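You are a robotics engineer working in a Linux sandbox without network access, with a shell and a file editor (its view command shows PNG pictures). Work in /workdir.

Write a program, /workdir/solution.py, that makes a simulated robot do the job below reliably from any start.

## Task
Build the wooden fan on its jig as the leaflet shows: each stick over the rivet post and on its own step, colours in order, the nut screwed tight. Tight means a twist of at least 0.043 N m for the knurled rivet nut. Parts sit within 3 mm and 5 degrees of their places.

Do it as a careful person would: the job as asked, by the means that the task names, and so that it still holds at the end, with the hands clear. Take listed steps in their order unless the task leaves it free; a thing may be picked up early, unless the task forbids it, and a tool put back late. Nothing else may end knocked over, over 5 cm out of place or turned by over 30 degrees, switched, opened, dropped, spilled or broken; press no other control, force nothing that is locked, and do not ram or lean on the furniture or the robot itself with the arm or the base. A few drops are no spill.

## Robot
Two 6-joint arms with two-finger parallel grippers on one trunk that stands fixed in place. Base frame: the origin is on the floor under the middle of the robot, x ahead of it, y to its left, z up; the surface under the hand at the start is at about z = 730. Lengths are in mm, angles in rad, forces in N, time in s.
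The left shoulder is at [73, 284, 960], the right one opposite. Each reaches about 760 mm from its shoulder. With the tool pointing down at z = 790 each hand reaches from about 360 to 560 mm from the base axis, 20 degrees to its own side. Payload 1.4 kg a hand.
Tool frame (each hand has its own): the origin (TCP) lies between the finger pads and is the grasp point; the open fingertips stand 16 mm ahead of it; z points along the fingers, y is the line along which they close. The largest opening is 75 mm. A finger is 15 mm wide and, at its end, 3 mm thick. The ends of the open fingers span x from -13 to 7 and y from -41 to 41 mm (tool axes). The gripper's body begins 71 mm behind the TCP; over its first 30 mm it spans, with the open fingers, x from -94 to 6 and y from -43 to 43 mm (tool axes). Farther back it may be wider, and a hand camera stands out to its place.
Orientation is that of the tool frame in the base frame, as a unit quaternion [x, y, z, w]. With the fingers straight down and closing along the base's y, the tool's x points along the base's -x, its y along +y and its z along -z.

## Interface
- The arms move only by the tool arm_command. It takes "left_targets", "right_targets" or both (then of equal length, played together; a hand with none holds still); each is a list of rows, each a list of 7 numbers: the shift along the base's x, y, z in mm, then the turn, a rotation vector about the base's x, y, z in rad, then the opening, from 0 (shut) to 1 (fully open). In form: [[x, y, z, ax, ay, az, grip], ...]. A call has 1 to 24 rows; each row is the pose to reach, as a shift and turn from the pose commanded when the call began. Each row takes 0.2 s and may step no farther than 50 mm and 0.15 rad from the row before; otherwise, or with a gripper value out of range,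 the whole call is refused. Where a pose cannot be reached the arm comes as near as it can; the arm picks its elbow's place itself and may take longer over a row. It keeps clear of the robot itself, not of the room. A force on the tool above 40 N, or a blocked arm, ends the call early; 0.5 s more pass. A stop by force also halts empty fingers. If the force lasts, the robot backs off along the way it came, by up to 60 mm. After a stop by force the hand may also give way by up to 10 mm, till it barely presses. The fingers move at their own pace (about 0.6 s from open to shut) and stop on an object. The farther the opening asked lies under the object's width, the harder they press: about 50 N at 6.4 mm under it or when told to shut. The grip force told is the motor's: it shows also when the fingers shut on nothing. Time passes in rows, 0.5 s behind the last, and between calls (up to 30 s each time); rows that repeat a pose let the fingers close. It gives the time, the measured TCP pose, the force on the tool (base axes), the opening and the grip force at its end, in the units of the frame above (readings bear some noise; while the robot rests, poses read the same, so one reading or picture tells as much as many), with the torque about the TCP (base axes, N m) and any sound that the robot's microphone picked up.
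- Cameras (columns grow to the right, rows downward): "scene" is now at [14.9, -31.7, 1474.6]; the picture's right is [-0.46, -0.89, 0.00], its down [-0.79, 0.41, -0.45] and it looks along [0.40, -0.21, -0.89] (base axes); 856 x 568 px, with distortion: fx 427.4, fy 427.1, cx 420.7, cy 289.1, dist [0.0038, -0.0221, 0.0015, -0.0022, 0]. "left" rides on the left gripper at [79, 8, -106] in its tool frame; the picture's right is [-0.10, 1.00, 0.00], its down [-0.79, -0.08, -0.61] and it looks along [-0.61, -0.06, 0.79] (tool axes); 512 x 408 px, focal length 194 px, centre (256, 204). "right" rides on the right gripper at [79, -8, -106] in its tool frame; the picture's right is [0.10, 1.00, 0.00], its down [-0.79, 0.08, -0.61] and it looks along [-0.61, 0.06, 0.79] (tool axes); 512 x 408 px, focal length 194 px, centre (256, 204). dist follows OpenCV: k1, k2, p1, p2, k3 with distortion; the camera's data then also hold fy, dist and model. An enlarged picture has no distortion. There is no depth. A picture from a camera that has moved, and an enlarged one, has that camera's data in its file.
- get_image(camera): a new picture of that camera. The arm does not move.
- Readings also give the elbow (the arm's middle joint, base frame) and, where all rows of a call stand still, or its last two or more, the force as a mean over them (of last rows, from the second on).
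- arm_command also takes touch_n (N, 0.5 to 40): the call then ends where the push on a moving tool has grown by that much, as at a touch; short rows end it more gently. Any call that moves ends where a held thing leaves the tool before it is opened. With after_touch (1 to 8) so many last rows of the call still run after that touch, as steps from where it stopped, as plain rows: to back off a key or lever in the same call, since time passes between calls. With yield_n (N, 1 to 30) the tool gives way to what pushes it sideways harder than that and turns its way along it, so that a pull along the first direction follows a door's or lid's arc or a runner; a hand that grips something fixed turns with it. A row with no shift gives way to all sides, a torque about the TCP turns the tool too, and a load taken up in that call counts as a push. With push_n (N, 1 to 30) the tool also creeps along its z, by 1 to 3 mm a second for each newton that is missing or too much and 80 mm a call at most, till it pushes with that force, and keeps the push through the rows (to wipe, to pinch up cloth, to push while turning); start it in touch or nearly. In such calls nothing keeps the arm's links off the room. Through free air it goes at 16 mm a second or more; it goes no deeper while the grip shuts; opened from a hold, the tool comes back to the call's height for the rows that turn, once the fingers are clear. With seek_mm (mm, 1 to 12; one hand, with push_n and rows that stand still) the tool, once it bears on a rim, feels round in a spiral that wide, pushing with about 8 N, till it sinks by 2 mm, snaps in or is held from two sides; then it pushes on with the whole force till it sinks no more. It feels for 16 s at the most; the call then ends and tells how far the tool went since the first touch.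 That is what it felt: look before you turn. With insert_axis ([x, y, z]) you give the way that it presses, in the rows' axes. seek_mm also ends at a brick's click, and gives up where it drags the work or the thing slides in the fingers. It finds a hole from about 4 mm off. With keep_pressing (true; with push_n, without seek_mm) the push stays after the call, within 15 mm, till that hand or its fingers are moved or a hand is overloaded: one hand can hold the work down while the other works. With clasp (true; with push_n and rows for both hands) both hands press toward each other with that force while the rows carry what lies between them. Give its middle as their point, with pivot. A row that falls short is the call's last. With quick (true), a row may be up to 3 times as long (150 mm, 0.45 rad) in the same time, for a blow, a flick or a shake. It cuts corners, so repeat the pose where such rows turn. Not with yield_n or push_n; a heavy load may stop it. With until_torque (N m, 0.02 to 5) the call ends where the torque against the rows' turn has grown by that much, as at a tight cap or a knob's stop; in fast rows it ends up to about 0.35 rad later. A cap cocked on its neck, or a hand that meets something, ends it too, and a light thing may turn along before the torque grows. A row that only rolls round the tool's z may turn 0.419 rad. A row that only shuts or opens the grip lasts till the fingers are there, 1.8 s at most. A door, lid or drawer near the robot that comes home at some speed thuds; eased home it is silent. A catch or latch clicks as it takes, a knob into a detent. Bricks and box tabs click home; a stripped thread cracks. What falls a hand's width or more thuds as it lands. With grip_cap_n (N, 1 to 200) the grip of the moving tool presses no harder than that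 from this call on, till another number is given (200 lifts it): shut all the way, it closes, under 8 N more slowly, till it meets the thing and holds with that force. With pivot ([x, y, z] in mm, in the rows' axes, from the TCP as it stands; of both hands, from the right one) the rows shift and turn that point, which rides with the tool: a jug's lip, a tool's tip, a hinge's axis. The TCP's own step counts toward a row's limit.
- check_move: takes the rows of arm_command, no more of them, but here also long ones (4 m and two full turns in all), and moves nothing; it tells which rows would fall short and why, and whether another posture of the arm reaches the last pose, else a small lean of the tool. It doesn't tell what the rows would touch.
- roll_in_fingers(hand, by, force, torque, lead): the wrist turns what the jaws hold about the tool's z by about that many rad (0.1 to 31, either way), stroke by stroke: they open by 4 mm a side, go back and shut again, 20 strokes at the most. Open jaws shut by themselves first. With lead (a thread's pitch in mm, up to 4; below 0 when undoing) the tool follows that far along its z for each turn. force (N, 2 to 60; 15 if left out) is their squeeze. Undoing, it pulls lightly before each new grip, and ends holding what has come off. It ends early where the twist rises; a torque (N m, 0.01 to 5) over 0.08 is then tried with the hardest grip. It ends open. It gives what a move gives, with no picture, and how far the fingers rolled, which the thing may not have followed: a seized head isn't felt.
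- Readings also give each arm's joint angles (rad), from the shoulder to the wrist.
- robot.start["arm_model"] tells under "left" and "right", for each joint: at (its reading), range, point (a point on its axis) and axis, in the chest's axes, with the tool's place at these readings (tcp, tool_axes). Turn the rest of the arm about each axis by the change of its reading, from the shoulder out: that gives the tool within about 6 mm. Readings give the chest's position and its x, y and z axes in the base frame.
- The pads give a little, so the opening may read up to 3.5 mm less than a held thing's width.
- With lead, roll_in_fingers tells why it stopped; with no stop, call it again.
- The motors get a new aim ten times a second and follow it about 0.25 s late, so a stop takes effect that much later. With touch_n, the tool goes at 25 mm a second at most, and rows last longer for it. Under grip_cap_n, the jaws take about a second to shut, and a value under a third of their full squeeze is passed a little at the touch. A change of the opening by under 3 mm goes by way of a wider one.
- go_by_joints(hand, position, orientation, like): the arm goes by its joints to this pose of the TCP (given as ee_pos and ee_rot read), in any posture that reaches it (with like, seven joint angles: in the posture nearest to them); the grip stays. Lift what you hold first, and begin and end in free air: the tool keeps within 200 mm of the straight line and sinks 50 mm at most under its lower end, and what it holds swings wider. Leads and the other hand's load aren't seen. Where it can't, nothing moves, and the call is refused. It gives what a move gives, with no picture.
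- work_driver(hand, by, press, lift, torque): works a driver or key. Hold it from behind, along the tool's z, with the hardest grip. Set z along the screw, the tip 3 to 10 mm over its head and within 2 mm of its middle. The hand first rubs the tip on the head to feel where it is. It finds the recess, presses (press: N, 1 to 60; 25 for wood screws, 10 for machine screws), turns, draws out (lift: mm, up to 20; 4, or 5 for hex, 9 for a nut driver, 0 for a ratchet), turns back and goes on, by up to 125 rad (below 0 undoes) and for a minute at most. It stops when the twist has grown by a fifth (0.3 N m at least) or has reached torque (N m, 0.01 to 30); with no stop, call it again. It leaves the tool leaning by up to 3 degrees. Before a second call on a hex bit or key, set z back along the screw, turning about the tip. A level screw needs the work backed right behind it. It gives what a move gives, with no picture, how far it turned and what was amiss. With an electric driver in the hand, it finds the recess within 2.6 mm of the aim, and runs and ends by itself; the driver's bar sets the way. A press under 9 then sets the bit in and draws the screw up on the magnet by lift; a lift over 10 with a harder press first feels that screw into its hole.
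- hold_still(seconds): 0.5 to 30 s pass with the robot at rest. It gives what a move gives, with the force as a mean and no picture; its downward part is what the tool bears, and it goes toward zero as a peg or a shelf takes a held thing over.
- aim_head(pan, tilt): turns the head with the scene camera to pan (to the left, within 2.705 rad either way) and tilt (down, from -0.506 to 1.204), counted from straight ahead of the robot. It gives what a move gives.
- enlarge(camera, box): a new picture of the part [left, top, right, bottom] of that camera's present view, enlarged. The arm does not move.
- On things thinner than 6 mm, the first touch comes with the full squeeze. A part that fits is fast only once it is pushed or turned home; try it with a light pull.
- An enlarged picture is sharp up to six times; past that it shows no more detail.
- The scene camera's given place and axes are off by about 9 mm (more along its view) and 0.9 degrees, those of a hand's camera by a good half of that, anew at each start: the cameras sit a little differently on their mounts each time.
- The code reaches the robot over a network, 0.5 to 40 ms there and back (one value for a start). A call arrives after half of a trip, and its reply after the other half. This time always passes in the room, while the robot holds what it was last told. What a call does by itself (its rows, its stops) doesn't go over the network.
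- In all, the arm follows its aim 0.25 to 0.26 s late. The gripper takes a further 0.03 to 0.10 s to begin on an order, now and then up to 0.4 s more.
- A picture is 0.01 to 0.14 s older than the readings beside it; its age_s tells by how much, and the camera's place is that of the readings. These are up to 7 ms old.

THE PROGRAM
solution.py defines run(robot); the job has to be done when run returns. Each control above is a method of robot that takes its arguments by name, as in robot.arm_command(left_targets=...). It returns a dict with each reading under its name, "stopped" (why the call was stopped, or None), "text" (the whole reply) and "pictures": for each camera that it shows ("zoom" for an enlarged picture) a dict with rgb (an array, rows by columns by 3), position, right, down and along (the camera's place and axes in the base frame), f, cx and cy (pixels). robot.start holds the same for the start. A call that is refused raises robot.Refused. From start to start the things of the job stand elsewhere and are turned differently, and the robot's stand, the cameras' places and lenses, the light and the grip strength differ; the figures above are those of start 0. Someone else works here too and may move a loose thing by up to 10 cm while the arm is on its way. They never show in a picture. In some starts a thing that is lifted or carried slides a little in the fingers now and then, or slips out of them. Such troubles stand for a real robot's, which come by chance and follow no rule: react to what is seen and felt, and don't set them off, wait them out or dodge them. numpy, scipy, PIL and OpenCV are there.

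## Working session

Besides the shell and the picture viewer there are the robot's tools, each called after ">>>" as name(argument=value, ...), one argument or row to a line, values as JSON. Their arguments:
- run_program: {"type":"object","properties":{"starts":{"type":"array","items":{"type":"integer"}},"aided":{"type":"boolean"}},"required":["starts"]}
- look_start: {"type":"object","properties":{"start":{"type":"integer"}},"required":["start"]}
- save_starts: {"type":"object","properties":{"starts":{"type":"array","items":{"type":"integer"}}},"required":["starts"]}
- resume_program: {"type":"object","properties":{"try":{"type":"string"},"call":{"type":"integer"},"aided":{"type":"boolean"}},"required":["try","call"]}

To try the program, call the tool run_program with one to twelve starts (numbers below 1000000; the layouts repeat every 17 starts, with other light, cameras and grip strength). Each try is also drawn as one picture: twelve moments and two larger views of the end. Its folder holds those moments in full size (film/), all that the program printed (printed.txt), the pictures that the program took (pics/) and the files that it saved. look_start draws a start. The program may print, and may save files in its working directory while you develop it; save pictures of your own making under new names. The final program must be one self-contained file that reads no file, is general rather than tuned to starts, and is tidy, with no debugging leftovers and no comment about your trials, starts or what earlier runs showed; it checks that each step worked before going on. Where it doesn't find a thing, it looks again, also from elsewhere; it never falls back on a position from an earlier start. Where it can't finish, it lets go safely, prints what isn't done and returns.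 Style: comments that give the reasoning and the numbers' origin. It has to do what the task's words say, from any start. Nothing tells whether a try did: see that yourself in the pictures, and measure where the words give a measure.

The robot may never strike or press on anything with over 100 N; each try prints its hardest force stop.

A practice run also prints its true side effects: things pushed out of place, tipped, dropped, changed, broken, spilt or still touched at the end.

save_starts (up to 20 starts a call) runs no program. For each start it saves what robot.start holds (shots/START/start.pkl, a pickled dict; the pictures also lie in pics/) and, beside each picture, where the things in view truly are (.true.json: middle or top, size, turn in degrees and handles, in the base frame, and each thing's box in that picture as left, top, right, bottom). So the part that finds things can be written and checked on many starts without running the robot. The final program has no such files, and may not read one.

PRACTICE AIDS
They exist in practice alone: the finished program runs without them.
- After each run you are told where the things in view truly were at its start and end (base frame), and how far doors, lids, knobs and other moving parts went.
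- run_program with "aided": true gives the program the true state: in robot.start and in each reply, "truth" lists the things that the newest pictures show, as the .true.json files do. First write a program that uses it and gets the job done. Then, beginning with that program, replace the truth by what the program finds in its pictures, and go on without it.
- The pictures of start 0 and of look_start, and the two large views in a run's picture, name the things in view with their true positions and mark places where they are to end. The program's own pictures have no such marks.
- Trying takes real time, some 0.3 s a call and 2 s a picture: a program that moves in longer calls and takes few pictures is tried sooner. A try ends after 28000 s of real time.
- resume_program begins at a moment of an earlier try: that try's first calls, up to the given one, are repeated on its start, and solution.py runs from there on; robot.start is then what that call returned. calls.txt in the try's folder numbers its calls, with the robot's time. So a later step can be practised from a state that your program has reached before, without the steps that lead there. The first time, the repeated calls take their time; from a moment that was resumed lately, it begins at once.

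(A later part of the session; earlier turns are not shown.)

```bash
cd /workdir; cat src/45_search.py src/50_plan.py
```

```text
# ------------------------------------------------------------------------------------------
# Searching a wide view for likely places of things. The edge fit has the last word.
# ------------------------------------------------------------------------------------------

# The hue of each stick's wood (degrees), with its cream diamonds taken as white. Guards have none.
COLOURS = {"guard": None, "red": -4, "orange": 21, "yellow": 56, "green": 135, "blue": 223}


def stick_colour(view, place):
    """The name of a stick's colour, or None where too little of it shows."""
    # Each diamond is compared with the wood right next to it, which lies in the same shade.
    cream, plain = (apply(place, np.outer(xs, X)) for xs in (DIAMONDS, DIAMONDS - DIAMOND_PITCH / 2))
    seen = view.sees(cream) & view.sees(plain)
    if seen.sum() < 3:
        return None
    shares = view.colour(plain[seen]) / (view.colour(cream[seen]) + 1)
    share = shares[np.argsort(shares.min(axis=1))[:3]].mean(axis=0)  # those least paled by glare
    tint = share @ np.exp(1j * np.array([0, 120, 240]) * DEGREE)
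    if abs(tint) < 0.27 * (1 - share.min()):
        return "guard"
    return max(list(COLOURS)[1:], key=lambda name: np.cos(np.angle(tint) - COLOURS[name] * DEGREE))


def is_white(view, points):
    colour = np.median(view.colour(points), axis=0)
    return colour.min() > 0.7 * colour.max()


class Chart:
    """A view laid out on a level plane, at one pixel a millimetre: rows along x, columns along y."""

    HEIGHT = 745.0  # between the table and the sticks on their racks

    def __init__(self, view):
        self.view, self.corner = view, np.array([STAND[1, 0], view.eye[1] - 420, self.HEIGHT])
        points = self.corner + np.moveaxis(np.indices((600, 840, 1)), 0, -1)[:, :, 0]
        steep = unit(view.eye - points)[..., 2] > 0.5  # flatter views are blurred and full of glare
        self.known = (view.sees(points) & steep).astype(np.uint8)
        # In logarithms, a difference between neighbours does not depend on the light.
        tone = np.log(cv2.GaussianBlur(view.colour(points), (0, 0), 0.8) + 6)
        self.pale, self.golden = tone.min(axis=2), tone[..., :2].min(axis=2) - tone[..., 2]

    def place(self, view, cell, z, yaw=0.0):
        """The pose at height z that shows in this cell, by a newer estimate of the same view."""
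        pixels = self.view.project(self.corner + np.r_[cell, 0] + [0 * X, turn(yaw * Z) @ X])
        middle, ahead = view.on_plane(pixels, z)
        return level(middle, np.arctan2(*(ahead - middle)[1::-1]))

    def spots(self, image, width, contrast, areas, longest):
        """The cells and areas of patches that are less wide than width and stand out by contrast."""
        disc = cv2.getStructuringElement(cv2.MORPH_ELLIPSE, (width, width))
        above = cv2.morphologyEx(image, cv2.MORPH_TOPHAT, disc)
        # Cut off at half their height, strong patches keep their true size.
        marked = (above > np.maximum(contrast, cv2.dilate(above, np.ones((5, 5))) / 2)) * self.known
        _, _, boxes, middles = cv2.connectedComponentsWithStats(marked, connectivity=4)
        right = (boxes[:, 4] > areas[0]) & (boxes[:, 4] < areas[1]) & (boxes[:, 2:4].max(axis=1) < longest)
        return middles[right, ::-1], boxes[right, 4]

    def sticks(self):
        """The middle cell and the yaw of each row of seven diamonds; they grow toward the tip."""
        cells, areas = self.spots(self.pale, 13, 0.15, (10, 110), 18)
        apart, rows = length(cells[:, None] - cells) / (DIAMONDS[-1] - DIAMONDS[0]), []
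        for first, last in np.argwhere(np.abs(apart - 1) < 0.2):
            off = length(np.linspace(cells[first], cells[last], 7)[:, None] - cells)
            row = off.argmin(axis=1)
            if off.min(axis=1).max() < 2.2 and areas[row[4:]].sum() > areas[row[:3]].sum():
                rows.append((cells[row].mean(axis=0), np.arctan2(*(cells[last] - cells[first])[::-1])))
        return rows

    def small_parts(self, kind):
        if kind is WASHER_KIND:
            return self.spots(self.pale, 21, 0.2, (90, 330), 24)[0]
        return self.spots(self.golden, 31, 0.25, (70, 900), 75)[0]

    def plates(self):
        """Middle cells and yaws where a plate is paler than what lies round it and than its steps."""
        coarse, half = 4, 60
        known, pale = (cv2.resize(np.float32(image), None, None, 1 / coarse, 1 / coarse, cv2.INTER_AREA)
                       for image in (self.known, self.pale * self.known))
        across = np.moveaxis(np.mgrid[-half:half + 1, -half:half + 1, :1], 0, -1)[:, :, 0]
        yaws, scores, best = np.arange(0, 360, 6) * DEGREE, [], []
        for yaw in yaws:
            points = coarse * across @ turn(yaw * Z)
            outside = (np.abs(points) - (PLATE_TOP[2] - PLATE_MIDDLE))[..., :2].max(axis=-1)
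            x, y, _ = np.moveaxis(points + PLATE_MIDDLE, -1, 0)
            steps = (np.abs(np.hypot(x, y) - 138) < 10) & (np.abs(np.arctan2(y, x)) < STEP_ANGLES[0])
            means = []
            for part in ((outside < 0) & (outside > -20), (outside > 0) & (outside < 20), steps):
                total, share = (cv2.filter2D(image, -1, np.float32(part / part.sum()),
                                             borderType=cv2.BORDER_CONSTANT) for image in (pale, known))
                means.append(np.where(share > 0.5, total / np.maximum(share, 0.5), np.nan))
            rim, around, steps = means
            scores.append(np.nan_to_num(np.minimum(rim - around, (rim - steps) / 2)))
        scores = np.array(scores)
        for _ in range(3):
            at, row, column = np.unravel_index(np.argmax(scores), scores.shape)
            best.append((coarse * (np.array([row, column]) + 0.5), yaws[at]))
            scores[np.cos(yaws - yaws[at]) > 0.9, max(row - 15, 0):row + 15, max(column - 15, 0):column + 15] = 0
        return best


# ------------------------------------------------------------------------------------------
# Choosing the arm and the grip. Costs have no unit; 1 is "a little awkward".
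# ------------------------------------------------------------------------------------------

CRUISE = 835.0  # the TCP's height on its way: the fingertips pass 30 mm over the standing post
STAND = np.array([[-300, -430, 0], [140, 430, 893]], float)  # what the shoulders are mounted on
# Points round the palm and the camera's bracket, from where check_move finds the stand;
# the last one lies under the camera and keeps its view free.
HAND_CORNERS = np.array([[x, side * y, z] for side in (-1, 1) for x, y, z in (
    *((x, 82, z) for x in (-104, -40, 25) for z in (-70, -130)), (-104, 27, -70), (120, 25, -140), (85, 15, -80))])
# What comes lowest when the hand leans: the edge of the gripper's body, or the camera.
HAND_EDGES = np.array([[x, side * y, z] for side in (-1, 0, 1) for x, y, z in ((-94, 43, -71), (120, 25, -140))])
HANDOVER = 4.0  # the cost of laying a part down and taking it up anew


def gaps(places, points, corners):
    """How near points that ride on each of many poses come to the upright box round the corners."""
    points = points @ np.swapaxes(places[..., :3, :3], -1, -2) + places[..., None, :3, 3]
    outside = np.maximum(corners.min(axis=0) - points, points - corners.max(axis=0))
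    return length(np.maximum(outside, 0)).min(axis=-1)


def clearances(places, points, obstacles):
    """The gaps to each of the obstacles, which are given as (pose, corners)."""
    return np.array([gaps(inverse(place) @ places, points, corners) for place, corners in obstacles])


def strain(arm, tools):
    """Grows as the joints near their limits on the way down to these poses; endless beyond them."""
    joints = arm.solve(np.array([pose(up * Z - arm.shift[:3]) @ tools for up in (0, 45)])) - arm.offsets
    room = np.minimum(joints - LOWEST, HIGHEST - joints).min(axis=0)
    # What the arm could still stretch: sag and the joints' offsets can use up some 20 mm of it.
    slack = (UPPER_ARM + FOREARM) * (1 - np.cos(joints[..., 2].min(axis=0) / 2))
    stand = gaps(tools, HAND_CORNERS, STAND)
    possible = (room.min(axis=-1) > 0.04) & (slack > 12) & (stand > 10)
    room = np.maximum(room, 0.04)
    cost = (np.sum(0.06 / room / (room + 0.15), axis=-1) + (28 / np.maximum(slack, 12)) ** 2
            + np.clip(35 - stand, 0, None) ** 2 / 150)
    # Two hands with their cameras need some 280 mm between their wrists.
    wrists = (tools @ pose(WRIST))[..., :2, 3]
    cost += np.clip(280 - length(wrists - apply(arm.other.rest, WRIST)[:2]), 0, None) / 5
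    # Beyond the stand and the outermost thing there may be a wall, and one of glass does not
    # show. The forearm's end stands some 60 mm out from the wrist.
    wall = max(arm.sign * arm.base[1] + arm.room, STAND[1, 1])
    outward = (arm.sign * (tools[..., 1, :3] @ HAND_CORNERS.T + tools[..., 1, 3:])).max(axis=-1)
    cost += np.clip(outward - wall - 50, 0, None) / 8 + np.clip(arm.sign * wrists[..., 1] + 60 - wall, 0, None) / 2.5
    for tool in arm.shunned:
        apart = ((tools - tool) @ np.c_[HAND_CORNERS[::4], np.ones(len(HAND_CORNERS[::4]))].T)[..., :2, :]
        cost += 6 * np.exp(-np.mean(apart ** 2, axis=(-1, -2)) / 35 ** 2)
    return np.where(possible, cost, np.inf)


def bumping(tools, obstacles):
    """Grows as the leaning hand comes near something on the table; endless where it would touch."""
    room = (tools[..., 2, :3] @ HAND_EDGES.T + tools[..., 2, 3:]).min(axis=-1) - TABLE - 10
    low = (room > 0) & (room < 55)  # nothing on the table stands higher
    room[low] = np.minimum(room[low], clearances(tools[low], HAND_EDGES, obstacles).min(axis=0))
    return np.where(room > 2, np.clip(10 - room, 0, None) ** 2 / 8, np.inf)


def taking(arms, kind, places, obstacles, flat=True):
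    """The cost of each arm and grip on a part at these places. On a floor, a rolled hand grips badly."""
    tools = places[..., None, :, :] @ kind.grips
    costs = kind.costs + bumping(tools, obstacles) + 4 * flat * np.abs(kind.rolls)
    return np.array([costs + strain(arm, tools) for arm in arms])


def finger_room(thing, tools, points, obstacles):
    """The gaps between points on the fingers and each obstacle that reaches up to their ends."""
    ends = thing.pose[2, 3] + max(thing.kind.ends, thing.kind.bottom if thing.strayed else -np.inf)
    high = [apply(*obstacle)[:, 2].max() > ends - 1 for obstacle in obstacles]
    return clearances(tools, points, obstacles)[high]


def free_spots(kind, obstacles, table):
    """Poses on the known part of the table where a part can lie with room for the fingers."""
    (near, right), (far, left) = table
    yaws = np.arange(0, 360, 10 if kind.folds == 1 else 360) * DEGREE
    spots = np.array([level([x, y, TABLE - kind.bottom], yaw) @ pose(-kind.at * X)
                      for x in np.arange(near, far, 15) for y in np.arange(right, left, 30)
                      for yaw in yaws])
    outline = along(contour(kind.corners, 1000 * Z), 12)[:, :3]
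    for obstacle in obstacles:
        spots = spots[clearances(spots, outline, [obstacle])[0] > 20]
    points = (spots @ np.c_[outline, np.ones(len(outline))].T)[:, :2].transpose(0, 2, 1)
    return spots[np.all((points > table[0]) & (points < table[1]), axis=(1, 2))]


def plan(arms, thing, goals, jig, obstacles, table):
    """How best to get a part to one of the goals: (cost, arm, grip, goal, whether that is all).

    Where no grip serves both ends, the goal is a spot on the table from which another does.
    """
    kind = thing.kind
    near = finger_room(thing, thing.pose @ kind.grips, np.vstack(fingers(thing.opening, 0, 0, 6)), obstacles)
    crowding = np.sum(np.clip(12 - near, 0, None) ** 2, axis=0) / 12
    take = (taking(arms, kind, thing.pose, obstacles, thing.lies_flat) + crowding)[:, None]
    tools = jig @ goals[:, None] @ kind.grips
    # Facing along the fan, the camera has the whole jig in view. Its -x is where the tool faces.
    facing = (1 + tools[..., :3, 0] @ jig[:3, 0]) * (kind.folds > 1)
    # The flatter the view, the more an error of distance shifts the nut, whose hole can't be seen.
    flat = 6 * kind.costs * (kind is NUT_KIND)
    put = np.array([strain(arm, tools) for arm in arms]) + facing + flat + bumping(tools, obstacles)
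    options = [(take + put, goals, True)]
    spots = free_spots(kind, obstacles, table) if (take + put).min() > HANDOVER + 2 else []
    if len(spots):
        onward = (taking(arms, kind, spots, obstacles) + put.min(axis=1, keepdims=True)).min(axis=(0, 2))
        tools = spots[:, None] @ kind.grips
        lay = np.array([strain(arm, tools) for arm in arms]) + bumping(tools, obstacles)
        options.append((take + lay + onward[:, None] + HANDOVER * (1 + 3 * thing.times_laid), spots, False))
    costs, ends, direct = min(options, key=lambda option: option[0].min())
    arm, end, grip = np.unravel_index(np.argmin(costs), costs.shape)
    return costs.min(), arms[arm], kind.grips[grip], ends[end], direct


def viewpoints(arms, jig):
    """Three arms and tool poses over the post that face different ways, the easiest first."""
    choices = []
    for yaw in np.arange(-120, 121, 40) * DEGREE:
        tools = [jig @ level(yaw=yaw) @ hand([30, 0, CRUISE - PLATE], 0, pitch * DEGREE) for pitch in (0, 16)]
        choices.append(min(((strain(arm, tool) + abs(yaw), arm, tool) for arm in arms for tool in tools),
                           key=lambda choice: choice[0]))
    return [choice[1:] for choice in sorted(choices, key=lambda choice: choice[0])[:3] if choice[0] < np.inf]


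def best_stroke(arms, axis):
    """The arm, the grip and the yaws (from, to) for the easiest long turn about an upright axis."""
    yaws, strokes = np.arange(0, 540, 15) * DEGREE, []
    for arm in arms:
        for pitch in (-8, 0, 8, 16):
            grip = NUT_KIND.grip(0, pitch * DEGREE, 0)
            costs = strain(arm, np.array([axis @ level(yaw=yaw) @ grip for yaw in yaws]))
            strokes += [(costs[end:end + span + 1].max() + (pitch / 8) ** 2 + 50 / span,
                         arm, grip, yaws[end + span], yaws[end])
                        for end in range(24) for span in range(3, 12)]
    cost, *stroke = min(strokes, key=lambda stroke: stroke[0])
    if cost == np.inf:
        raise Trouble("neither arm can turn the nut")
    return stroke
```

```bash
cd /workdir; cat src/55_eyes.py
```

```text
# ------------------------------------------------------------------------------------------
# Finding and measuring things with the hand cameras.
# ------------------------------------------------------------------------------------------

KINDS = {"post": POST_KIND, "washer": WASHER_KIND, "nut": NUT_KIND,
         **dict.fromkeys(COLOURS, STICK_KIND), "guard": GUARD_KIND}
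SMALL_PARTS = {"post", "washer", "nut"}
ANYWHERE = doubt(30, 8, 4, 10)  # a part that may lie on the table, the jig or a rack
# The share of its edge points that must lie on real edges to count as seeing a thing: where it
# can hardly be missing, where it is expected, and where none was expected.
GOOD, FAIR, SURE = 0.6, 0.7, 0.8


class Eyes:
    def __init__(self, robot):
        self.arms = [Arm(robot, "left"), Arm(robot, "right")]
        self.arms[0].other, self.arms[1].other = self.arms[::-1]
        self.world = World(self.arms)
        self.jig, self.racks = Thing("jig", JIG_KIND), []
        self.handled = set()  # the names of the parts that have been picked up, and so may have fallen

    def fitted(self):
        return [thing for thing in self.world.things if thing.carrier is self.jig]

    def loose(self, name):
        return [thing for thing in self.world.things if thing.name == name and not thing.carrier]

    def views(self, arm, pictures, hidden_by=(), bodies=()):
        bodies = [*bodies, *(apply(arm.place, body) for body in gripper_bulk(arm.width)),
                  *(body for thing in hidden_by if thing for body in thing.bulk)]
        return [View(picture, arm.place @ arm.mount, bodies) for picture in pictures]

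    def close_up(self, arm, thing, margin):
        corners = thing.kind.corners
        if thing.carrier is arm:
            corners = corners[corners[:, 0] < 40]
        return arm.photograph(apply(thing.place, corners), margin)

    def calibrate(self, arm):
        """Finds where the camera sits on the hand from where it sees the open fingertips."""
        tips = end_of(fingers(arm.width, -14, 0.65, 8.3), TIP - 24, arm.mount[:3, 3])
        view = View(arm.photograph(apply(arm.place, tips.lines[0][:, :3]), 16), arm.mount)
        fit = max((best_fit([view], tips, pose(z * Z), doubt(8, 5, 0.3, 0.5), 16, keep=5)
                   for z in range(-12, 13, 6)), key=lambda fit: fit.quality)
        # A fit on a finger's ridge instead of its outline gets three quarters of the edges.
        arm.calibrated = fit.quality > 0.86
        if arm.calibrated:
            arm.mount = inverse(fit.pose) @ arm.mount

    def built_jig(self, arm, picture, place):
        """The jig's shape with what is built on it: the sticks hide some edges and add their own."""
        built = [apply(place @ thing.pose, body) for thing in self.fitted() for body in thing.shape.bulk]
        view = View(picture, arm.place @ arm.mount, built)
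        bare = self.jig.shape.edges(view.eye)
        marks = STICK_KIND.shape.edges(view.eye)
        marks = marks[(marks[:, 0] > 155) | (np.abs(marks[:, 1]) < 6) & (marks[:, 0] > 65)][::3]
        return Shape([bare[view.sees(apply(place, bare[:, :3]))]] + [
            np.c_[apply(thing.pose, marks[:, :3]), marks[:, 3:] @ thing.pose[:3, :3].T]
            for thing in self.fitted() if thing.name in COLOURS])

    def enough(self, thing):
        """The quality that a fit needs. The sticks on the jig have some play, and so blur its shape."""
        return FAIR - 0.006 * len(self.fitted()) * (thing is self.jig)

    def locate(self, arm, thing, picture, radius, yaws=(0.0,)):
        """Measures a loose thing near where it is thought to be; tells whether it was there."""
        self.world.loosen(thing, doubt(radius / 4, 0.01, 0.01, 0.2 + np.ptp(yaws) / DEGREE / 4))
        prior, views = self.world.expect(arm, thing), self.views(arm, [picture], [arm.held])
        shape = self.built_jig(arm, picture, thing.pose) if thing is self.jig else thing.shape
        radius += 2 * np.sqrt(max(prior[0, 0], prior[1, 1]))
        fit = best_fit(views, shape, thing.pose, prior, radius, yaws)
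        if fit.quality < SURE:  # an error of tilt or height distorts what the scan compares
            fits = [best_fit(views, shape, thing.pose, 4 * prior, radius, yaws, lift=z) for z in (-8, -4, 4, 8)]
            fit = max(fit, *fits, Fit(views, shape, thing.pose, prior, 8, fit.step), key=lambda fit: fit.quality)
        # Close up, glare can spoil a hue; so it only counts where a neighbour may have been fitted.
        other = (thing.name in COLOURS and length(fit.step[:2]) > 10
                 and stick_colour(views[0], fit.pose) not in (None, thing.name))
        if fit.quality < self.enough(thing) or other:
            return False
        self.world.learn(arm, thing, fit)
        return True

    def reconsider(self, arm, thing, picture):
        """From afar, a lying nut looks much alike from both ends, and much like one that stands."""
        views, prior = self.views(arm, [picture]), self.trial(arm, thing.pose, doubt(4, 4, 2, 6))
        upright = thing.kind.upright
        standing = best_fit(views, upright.shape, level(thing.pose[:3, 3] - upright.bottom * Z), prior, 12)
        lying, turned = (best_fit(views, thing.shape, thing.pose @ level(yaw=yaw), prior, 8) for yaw in (0, np.pi))
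        if standing.quality > 0.88:
            thing.kind, thing.pose = upright, level(standing.pose[:3, 3])
        elif turned.evidence > lying.evidence:
            thing.pose = turned.pose
        else:
            return
        raise Trouble(f"the {thing.name} lies otherwise than it seemed")

    def measure(self, arm, thing, pictures, prior, radius=3.0, hidden_by=(), shape=None, start=pose()):
        """Fits a thing that rides on an arm or the jig; start and the doubt are in its own axes."""
        axes = np.kron(np.eye(2), thing.place[:3, :3])
        return best_fit(self.views(arm, pictures, hidden_by), shape or thing.shape, thing.place @ start,
                        axes @ prior @ axes.T, radius)

    def trial(self, arm, place, spread):
        """The doubt in the pose of a new thing as the arm's camera sees it."""
        lever, slot = arm.leverage(place[:3, 3]), self.world.slot(arm)
        return spread + lever @ self.world.doubt[np.ix_(slot, slot)] @ lever.T

    def recognise(self, arm, views, thing, fit):
        """Takes a fit for this thing, if it agrees with what is known of it."""
        prior, step = self.world.expect(arm, thing), step_between(thing.pose, fit.pose)
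        agrees = step @ np.linalg.solve(prior + fit.doubt, step) < 30  # chi square, six numbers
        if agrees:
            self.world.learn(arm, thing, Fit(views, fit.shape, thing.pose, prior, 1.0, step))
        return agrees

    def search(self, arm, missing, thorough):
        """Takes in what a wide view shows: the jig, all sticks, and the missing small parts.

        A thorough search also looks for those that have fallen over.
        """
        picture = arm.panorama()
        self.world.fade(arm)
        chart = Chart(self.views(arm, [picture], [arm.held])[0])
        # Sticks show an arm's errors best and so come first, unless some may lie on a moved jig.
        if not self.fitted():
            self.find_sticks(arm, picture, chart)
        self.find_jig(arm, picture, chart)
        if self.jig in self.world.things:
            if self.fitted():
                self.find_sticks(arm, picture, chart)
            for name in sorted(missing & SMALL_PARTS, reverse=True):
                self.find_small_parts(arm, picture, chart, name, KINDS[name])
            for name, kind in TOPPLED.items():
                if thorough and name in missing and not self.loose(name):
                    self.find_small_parts(arm, picture, chart, name, kind)

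    def find_jig(self, arm, picture, chart):
        spread = doubt(30, 0.3, 0.05, 10)
        for cell, yaw in chart.plates():
            place = chart.place(self.views(arm, [picture])[0], cell, PLATE, yaw) @ pose(-PLATE_MIDDLE)
            views, prior = self.views(arm, [picture], [arm.held]), self.trial(arm, place, spread)
            shape = self.built_jig(arm, picture, place)
            steps = scan(views[0], shape, place, 30, np.arange(-6, 7, 3) * DEGREE, 3)[0]
            fit = max((Fit(views, shape, place, prior, reach, step)
                       for step in steps for reach in (5, 14)), key=lambda fit: fit.quality)
            if fit.quality > self.enough(self.jig) and fit.count > 100:
                if self.jig not in self.world.things or not self.recognise(arm, views, self.jig, fit):
                    self.world.put(self.jig, place, spread)
                    self.world.learn(arm, self.jig, fit)
                return

    def find_sticks(self, arm, picture, chart):
        for cell, yaw in chart.sticks():
            views, tries = self.views(arm, [picture], [arm.held]), []
            for z in (STICK_LEVEL, TABLE + 4, PLATE + 22)[:3 if self.handled else 1]:
                place = chart.place(views[0], cell, z, yaw) @ pose(-DIAMONDS[3] * X)
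                tries.append((best_fit(views, STICK_KIND.shape, place, self.trial(arm, place, ANYWHERE), 4), place))
            fit, place = max(tries, key=lambda each: each[0].quality)
            name = stick_colour(views[0], fit.pose)
            if fit.quality < SURE or not name or self.in_fan(fit.pose):
                continue
            if any(self.recognise(arm, views, twin, each) for twin in self.loose(name) for each, _ in tries):
                continue
            for twin in self.loose(name):
                if length(twin.pose[:2, 3] - fit.pose[:2, 3]) < 30:
                    self.world.forget(twin)
            # Until something has been picked up, a stick most likely lies on a rack's rails.
            stick = Thing(name, KINDS[name])
            self.world.put(stick, raised(place, STICK_KIND.bottom - stick.kind.bottom), doubt(30, 0.7, 0.3, 10))
            stick.strayed = bool(self.handled) or not self.recognise(arm, views, stick, fit)
            if stick.strayed:
                self.world.put(stick, place, ANYWHERE)
                self.world.learn(arm, stick, fit)
            else:
                self.racks.append(stick.pose)

    def in_fan(self, place):
        """Whether a stick at this place is one of those fitted: these lie 30 mm apart at their steps."""
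        ends = [0 * X, 137 * X]
        return any(length((apply(stick.place, ends) - apply(place, ends))[:, :2]).max() < 10
                   for stick in self.fitted() if stick.name in COLOURS)

    def find_small_parts(self, arm, picture, chart, name, kind):
        lying, fallen = isinstance(kind, Toppled), name in self.handled
        spread = doubt(30, 8, 6 if lying else 4 if fallen and self.fitted() else 0.3, 30)
        yaws = np.arange(0, 90, 15) * DEGREE if kind is POST_KIND else (0.0,)
        for cell in chart.small_parts(kind):
            views, tries = self.views(arm, [picture], [arm.held]), []
            for floor in (PLATE - 6, PLATE + 10, PLATE + 25)[:3 if fallen else 1]:
                # What stands out is the top of a washer or nut, but the lower half of the post.
                top = floor - kind.bottom
                place = raised(chart.place(views[0], cell, max(top, PLATE)), min(top - PLATE, 0))
                # On the fan, a bare outline fits too many things.
                highest = self.floors(place)[1]
                if self.taken(place, name) or floor > highest or lying and highest > RAILS:
                    continue
                starts = [place]
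                if lying:
                    steps = scan(views[0], kind.shape, place, 14, np.arange(0, 360, 8) * DEGREE, 3)[0]
                    starts = [stepped(place, step) @ other for step in steps for other in kind.likewise]
                tries += [(best_fit(views, kind.shape, start, self.trial(arm, start, spread), 3 if lying else 14, yaws),
                           start) for start in starts]
            if not tries:
                continue
            fit, place = max(tries, key=lambda each: each[0].evidence if lying else each[0].quality)
            whole = views[0].sees(apply(fit.pose, kind.corners)).all()
            white = is_white(views[0], apply(fit.pose, kind.patch))
            if fit.quality >= SURE and whole and white == (kind is WASHER_KIND):
                # From afar, the size of so small a thing tells its distance poorly.
                z = np.clip(fit.pose[2, 3] + kind.bottom, *self.floors(fit.pose)) - kind.bottom
                way = views[0].on_plane(views[0].project(fit.pose[:3, 3]), z) - fit.pose[:3, 3]
                if not self.taken(pose(way) @ fit.pose, name):
                    part = Thing(name, kind, fallen)
                    self.world.put(part, place, spread)
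                    self.world.learn(arm, part, fit)
                    part.pose = pose(way) @ part.pose
                    self.world.loosen(part, doubt(4, 5, 0.01, 3))

    def floors(self, place):
        """The lowest and the highest that a part can lie at a place: on the table, a rack or the fan."""
        if gaps(inverse(self.jig.pose) @ place, np.zeros((1, 3)), slab(PLATE_TOP + 99 * Z, 198)) > 0:
            return TABLE, RAILS
        return TABLE, max([RAILS] + [stick.place[2, 3] for stick in self.fitted() if stick.name in COLOURS])

    def taken(self, place, name):
        """Whether what shows at a place is out of reach, a small part already known, or likely a pin.

        Only a fallen washer or nut is looked for among the jig's pins and next to the post.
        """
        if min(length((place[:3, 3] - arm.base)[:2]) for arm in self.arms) > 660:
            return True
        x, y, _ = apply(inverse(self.jig.pose), place[:3, 3])
        pins = abs(np.hypot(x, y) - 137) < 22 and abs(np.arctan2(y, x)) < STEP_ANGLES[0] + 0.25
        gap = min([np.inf] + [length((thing.place - place)[:2, 3])
                              for thing in self.world.things if thing.name in SMALL_PARTS])
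        return gap < 14 if name in self.handled and name != "post" else gap < 22 or pins
```

```bash
cd /workdir; cat src/60_hands.py
```

```text
# ------------------------------------------------------------------------------------------
# Picking up and putting in place.
# ------------------------------------------------------------------------------------------

POST_TOP = POST_HEIGHT - SOCKET_DEPTH
# Where to aim, in mm off the measured place, when a part has not gone in at once.
NUDGES = 0.9 * np.array([0 * X, 0 * X, X, -X, Y, -Y])
CLEAR = 55.0  # a lift that takes the fingertips from the plate to above the post
PAD_GIVE = 4.5  # the opening reads up to 3.5 mm under a held thing's width, and is noisy
# The nut goes down by its 1 mm pitch for six turns. Fingers that squeeze it with 24 N slip at
# some 0.2 N m: well over the 0.043 N m asked, and clear of the 0.07 N m that the wrist's own
# friction can show.
NUT_HOME, SQUEEZE, TIGHT = POST_TOP + NUT_HEIGHT - 5.2, 24, 0.115


class Hands(Eyes):
    def __init__(self, robot):
        super().__init__(robot)
        self.checked = True  # whether the last part on the jig has been seen in its place
        self.hemmed_in = False  # whether the fingers have failed to get round a fallen part
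        self.last_turns, self.slips = 0.0, 0  # those on the nut since it is nearly down

    def lose(self, thing):
        self.world.forget(thing)
        raise Trouble(f"the {thing.name} is not where it was")

    def holds(self, arm, kind):
        return kind.width - PAD_GIVE < arm.width < kind.width + 3

    def pick(self, arm, thing, grip):
        kind = thing.kind
        arm.opening = thing.opening
        arm.travel(raised(thing.pose @ grip, 45), CRUISE)
        yaws = np.arange(-4, 5, 2) * DEGREE if kind.folds < 12 else (0.0,)
        picture = self.close_up(arm, thing, 22)
        if not self.locate(arm, thing, picture, 8, yaws):
            self.lose(thing)
        if kind is TOPPLED["nut"]:
            self.reconsider(arm, thing, picture)
        # Over a floor, the fingers are lined up just above it and then set down on it.
        hover = kind.bottom - kind.ends + 2.5 if thing.lies_flat else 0.0
        for _ in range(4):
            arm.settle(raised(thing.pose @ grip, hover))
            if not self.locate(arm, thing, self.close_up(arm, thing, 8), 3):
                arm.shunned.append(arm.place)
                self.lose(thing)
            miss = step_between(raised(thing.pose @ grip, hover), arm.place)
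            if length(miss[:2]) < 2.0 and abs(miss[2]) < 1.0:
                break
        self.hemmed_in = thing.strayed  # till the fingers hold it
        if length(miss[:2]) > 5 or miss[2] > 3:  # shutting the fingers there would shove the part
            arm.shunned.append(arm.place)
            raise Trouble(f"the fingers do not get down to the {thing.name}")
        if hover:
            arm.sink(raised(thing.pose @ grip, hover - 5), 1.2)
        held = inverse(arm.place) @ thing.pose
        arm.set_fingers(0)
        if not self.holds(arm, kind):
            arm.set_fingers(thing.opening)
            self.lose(thing)
        self.hemmed_in = False
        held[1, 3] = 0  # the fingers have pushed it to their middle
        thing.came_from, thing.pose, thing.carrier, arm.held = thing.pose, held, arm, thing
        self.handled.add(thing.name)
        arm.move(raised(arm.place, 25))

    def drag(self, arm, thing, grip, way):
        """Presses the shut fingertips on a part and draws it 25 mm along a level way."""
        self.hemmed_in, arm.opening = False, 0
        arm.travel(raised(thing.pose @ grip, 45), CRUISE)
        if not self.locate(arm, thing, self.close_up(arm, thing, 22), 8):
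            self.lose(thing)
        # Behind its middle, they roll a round part ahead of them.
        kind, behind = thing.kind, pose(-0.3 * thing.kind.width * way)
        tool = raised(behind @ thing.pose @ grip, 2 * kind.middle - kind.bottom - kind.ends)
        arm.settle(raised(tool, 3))
        arm.sink(raised(tool, -5), 1.2)
        arm.sink(pose(25 * way) @ raised(tool, -5), 4)
        arm.move(raised(arm.place, CLEAR), 8)
        self.world.forget(thing)

    def aim(self, arm, goal):
        """The tool pose that brings the held thing to a pose on the jig."""
        return self.jig.pose @ goal @ inverse(arm.held.pose)

    def miss(self, arm, goal):
        return step_between(self.jig.pose @ goal, arm.held.place)

    def see_jig(self, arm, radius=3.0):
        whole = arm.photograph(self.jig.bulk[0], 10)
        if not self.locate(arm, self.jig, whole, radius):
            self.lose(self.jig)
        return whole

    def see_held(self, arm, whole, shape=None):
        """Measures the part in the fingers, where it may have slid or tipped."""
        part = arm.held
        pictures = [self.close_up(arm, part, 14), whole]
        fit = self.measure(arm, part, pictures, doubt(1.5, 1.2, 1.5, 2), shape=shape)
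        if fit.quality < (0.85 if part.kind.folds == 1 else 0.68):  # brass shows weak edges
            grasp = pose(apply(inverse(part.pose), (TIP - 3) * Z))
            starts = [grasp @ pose(rotation=turn(tilt * DEGREE * part.pose[1, :3])) @ inverse(grasp)
                      for tilt in range(-15, 16, 5)]
            starts += [pose(-slid * Z) for slid in (5, 10, 15) if part.kind is POST_KIND]
            fits = [self.measure(arm, part, pictures, doubt(4, 3, 3, 2), 12, shape=shape, start=start)
                    for start in starts]
            fit = max(fit, *fits, key=lambda other: other.quality + 0.1 * (other is fit))
        if fit.quality < GOOD or not self.holds(arm, part.kind):
            raise Trouble(f"the {part.name} is not seen in the fingers")
        part.pose = inverse(arm.place) @ fit.pose

    def see_post(self, arm):
        """The fit of the post's tip, which has half a millimetre of play in its socket."""
        post = self.fitted()[0]
        tip = end_of([SHAFT], POST_HEIGHT - 7, apply(inverse(post.place) @ arm.place, arm.mount[:3, 3]))
        picture = arm.photograph(apply(post.place, SHAFT), 6)
        return self.measure(arm, post, [picture], doubt(0.8, 0.1, 0.1, 0.1), 2.0, [arm.held], tip)

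    def arrive(self, arm, mouth):
        """Carries the part to just beyond its mouth, where both are in plain view."""
        arm.travel(raised(self.aim(arm, mouth), 16) @ pose(-16 * X), self.cruise(arm))
        self.see_held(arm, self.see_jig(arm, 8))

    def cruise(self, arm):
        """The post hangs lower from the fingers than the other parts."""
        return CRUISE + 25 * (arm.held.name == "post")

    def line_up(self, arm, goal):
        for _ in range(4):
            arm.settle(self.aim(arm, goal))
            whole = self.see_jig(arm)
            miss = self.miss(arm, goal)
            if length(miss[:2]) < 1.0 and abs(miss[2]) < 1.5 and abs(miss[5]) < 0.8 * DEGREE:
                break
        return whole

    def engage(self, arm, mouth, depth):
        """Lowers the part from its mouth by depth. The arm is soft, so one that misses rests lightly."""
        is_post, bias = arm.held.kind is POST_KIND, 0 * Z
        for nudge in NUDGES:
            self.line_up(arm, pose(nudge + bias + 2 * Z) @ mouth)
            arm.sink(self.aim(arm, pose(nudge + bias - (depth + 2) * Z) @ mouth), 1.2)
            whole = self.see_jig(arm)
            felt, before = self.miss(arm, mouth)[2], arm.held.pose
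            self.see_held(arm, whole, SUNK_POST if is_post else None)
            seen = self.miss(arm, mouth)
            if max(felt, seen[2]) < -0.4 * depth and length(seen[:2]) < 2.5:
                return
            if is_post and abs(felt) < 3.5:
                # On the rim, the foot tells the error of distance, which lies along the line of sight.
                sight = (arm.held.place - arm.place @ arm.mount)[:3, 3] @ self.jig.pose[:3, :3]
                bias, arm.held.pose = 0.7 * felt * sight * (X + Y) / sight[2], before
            self.arrive(arm, mouth)
        raise Trouble(f"the {arm.held.name} does not go in")

    def seat_post(self, arm, goal):
        mouth = raised(goal, SOCKET_DEPTH)
        self.arrive(arm, mouth)
        self.engage(arm, mouth, SOCKET_DEPTH)

    def over_post(self, arm, goal):
        """Brings the part to the post; gives the pose in which its underside meets the tip."""
        mouth = raised(goal, POST_TOP - arm.held.kind.bottom - goal[2, 3])
        self.arrive(arm, mouth)
        tip = self.see_post(arm)
        if tip.quality >= GOOD:
            return pose(tip.step[:3] @ self.jig.pose[:3, :3]) @ mouth
        if tip.count >= 20:  # else the part or the fingers hide it
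            raise Trouble("the post is not seen in its socket")
        return mouth

    def thread(self, arm, goal):
        mouth = self.over_post(arm, goal)
        # The fingertips reach below the part, so it is let go where they are just clear.
        tips = apply(inverse(arm.held.pose), np.vstack(fingers(arm.width, 0, 0, 3)))
        drop = max(arm.held.kind.bottom - tips[:, 2].min(), 0) + 0.5
        way = mouth[2, 3] - goal[2, 3] - drop
        self.engage(arm, mouth, min(way, 8))
        arm.sink(self.aim(arm, raised(mouth, -way)))

    def start_nut(self, arm, goal):
        """The thread takes the nut at the first touch; lifting it then would pull the post out."""
        mouth, self.last_turns, self.slips = self.over_post(arm, goal), 0.0, 0
        self.see_held(arm, self.line_up(arm, raised(mouth, 7)))
        self.line_up(arm, raised(mouth, 6))
        try:
            arm.sink(self.aim(arm, raised(mouth, -4)), 1.2)
            arm.move(self.aim(arm, raised(mouth, -3) @ level(yaw=-0.25)))
        except Trouble as trouble:
            print(trouble)

    def let_go(self, arm, place, carrier=None):
        part, arm.held = arm.held, None
        self.world.forget(part)  # so that the parts on the jig stay listed from the bottom up
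        self.world.put(part, place, doubt(4, 1, 0.3, 2))
        part.carrier, part.strayed = carrier, False
        arm.set_fingers(part.kind.width + 8)
        arm.move(raised(arm.place, CLEAR), 8)

    def lay_down(self, arm, spot):
        tool = spot @ inverse(arm.held.pose)
        # Fingertips that reach below the part meet the table first.
        tool = raised(tool, max(TABLE - apply(tool, np.vstack(fingers(arm.width, 0, 0, 3)))[:, 2].min(), 0))
        arm.travel(raised(tool, 25), self.cruise(arm))
        arm.settle(raised(tool, 3))
        arm.sink(raised(tool, -3), 1.2)
        arm.held.times_laid += 1
        self.let_go(arm, spot)

    def offset(self, arm, part):
        """How far a part on the jig lies from its place, as a step; None if it isn't seen there."""
        post, whole = self.fitted()[0], self.see_jig(arm)
        if part is post:
            fit = self.see_post(arm)
        else:
            pictures = [arm.photograph(apply(part.place, ring(12, 0)), 8), whole]
            stump = np.vstack([apply(post.place, ring(2.8, POST_HEIGHT)), apply(part.place, ring(2.8, 0))])
            views = self.views(arm, pictures, bodies=[] if part.kind is NUT_KIND else [stump])
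            fit = best_fit(views, part.shape, part.place, doubt(0.6, 3, 0.5, 1.5), 4)
        return fit.step if fit.quality >= GOOD else None

    def tighten(self, arm, nut, grip, first, last):
        """Turns the nut, stroke by stroke, till it is down and the fingers slip on it."""
        middle, binding = (first + last) / 2, 0
        ready = level(nut.pose[2, 3] * Z, middle) @ grip
        arm.opening = NUT_KIND.width + 11
        arm.travel(raised(self.jig.pose @ ready, 30), CRUISE)
        self.see_jig(arm, 8)
        arm.settle(self.jig.pose @ ready)
        for stroke in range(45):
            step = self.offset(arm, nut)
            if step is None:
                self.checked = False
                raise Trouble("the nut is not seen on the post")
            nut.pose = raised(nut.pose, 0.8 * step[2])
            # Its height is seen to within 1.2 mm. So a nut this low has little more than three
            # turns left, and fingers that went round four times have slipped, felt or not.
            down = nut.pose[2, 3] < NUT_HOME + 2.2
            if down and (self.slips >= 3 or self.last_turns > 4):
                return arm.move(raised(arm.place, CLEAR), 8)
            # Slipping fingers roll off the nut in a long stroke. What twist they show depends
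            # on where among the flutes they stop, so the short strokes differ.
            short = binding or self.slips or nut.pose[2, 3] < NUT_HOME + 1.5
            half = min(first - middle, 0.5 + 0.08 * (stroke % 3) if short else np.pi)
            if binding >= 4 and not down:  # a nut that binds while it is still high up is turned back
                half, binding = middle - first, 0
            axis = self.jig.pose @ level(nut.pose[2, 3] * Z)
            tool = arm.swing(axis, grip, middle, middle + half)
            if length(step_between(tool, arm.place)[:3]) > 3:
                arm.make_up(tool)
            arm.set_fingers(0, SQUEEZE)
            # A little push, counted from where the fingers have shut, keeps the post down in its socket.
            push = 2.5 + np.clip(tool[2, 3] - arm.place[2, 3], 0, 5)
            arm.swing(raised(axis, -push), grip, middle + half, middle - half)
            gripped = self.holds(arm, NUT_KIND)
            binding = binding + 1 if gripped and arm.twist > TIGHT else 0
            self.slips += down and binding > 0
            self.last_turns += (gripped and down) * half / np.pi
            arm.set_fingers(NUT_KIND.width + 11)
            arm.swing(axis, grip, middle - half, middle)
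        raise Trouble("the nut does not come tight")
```

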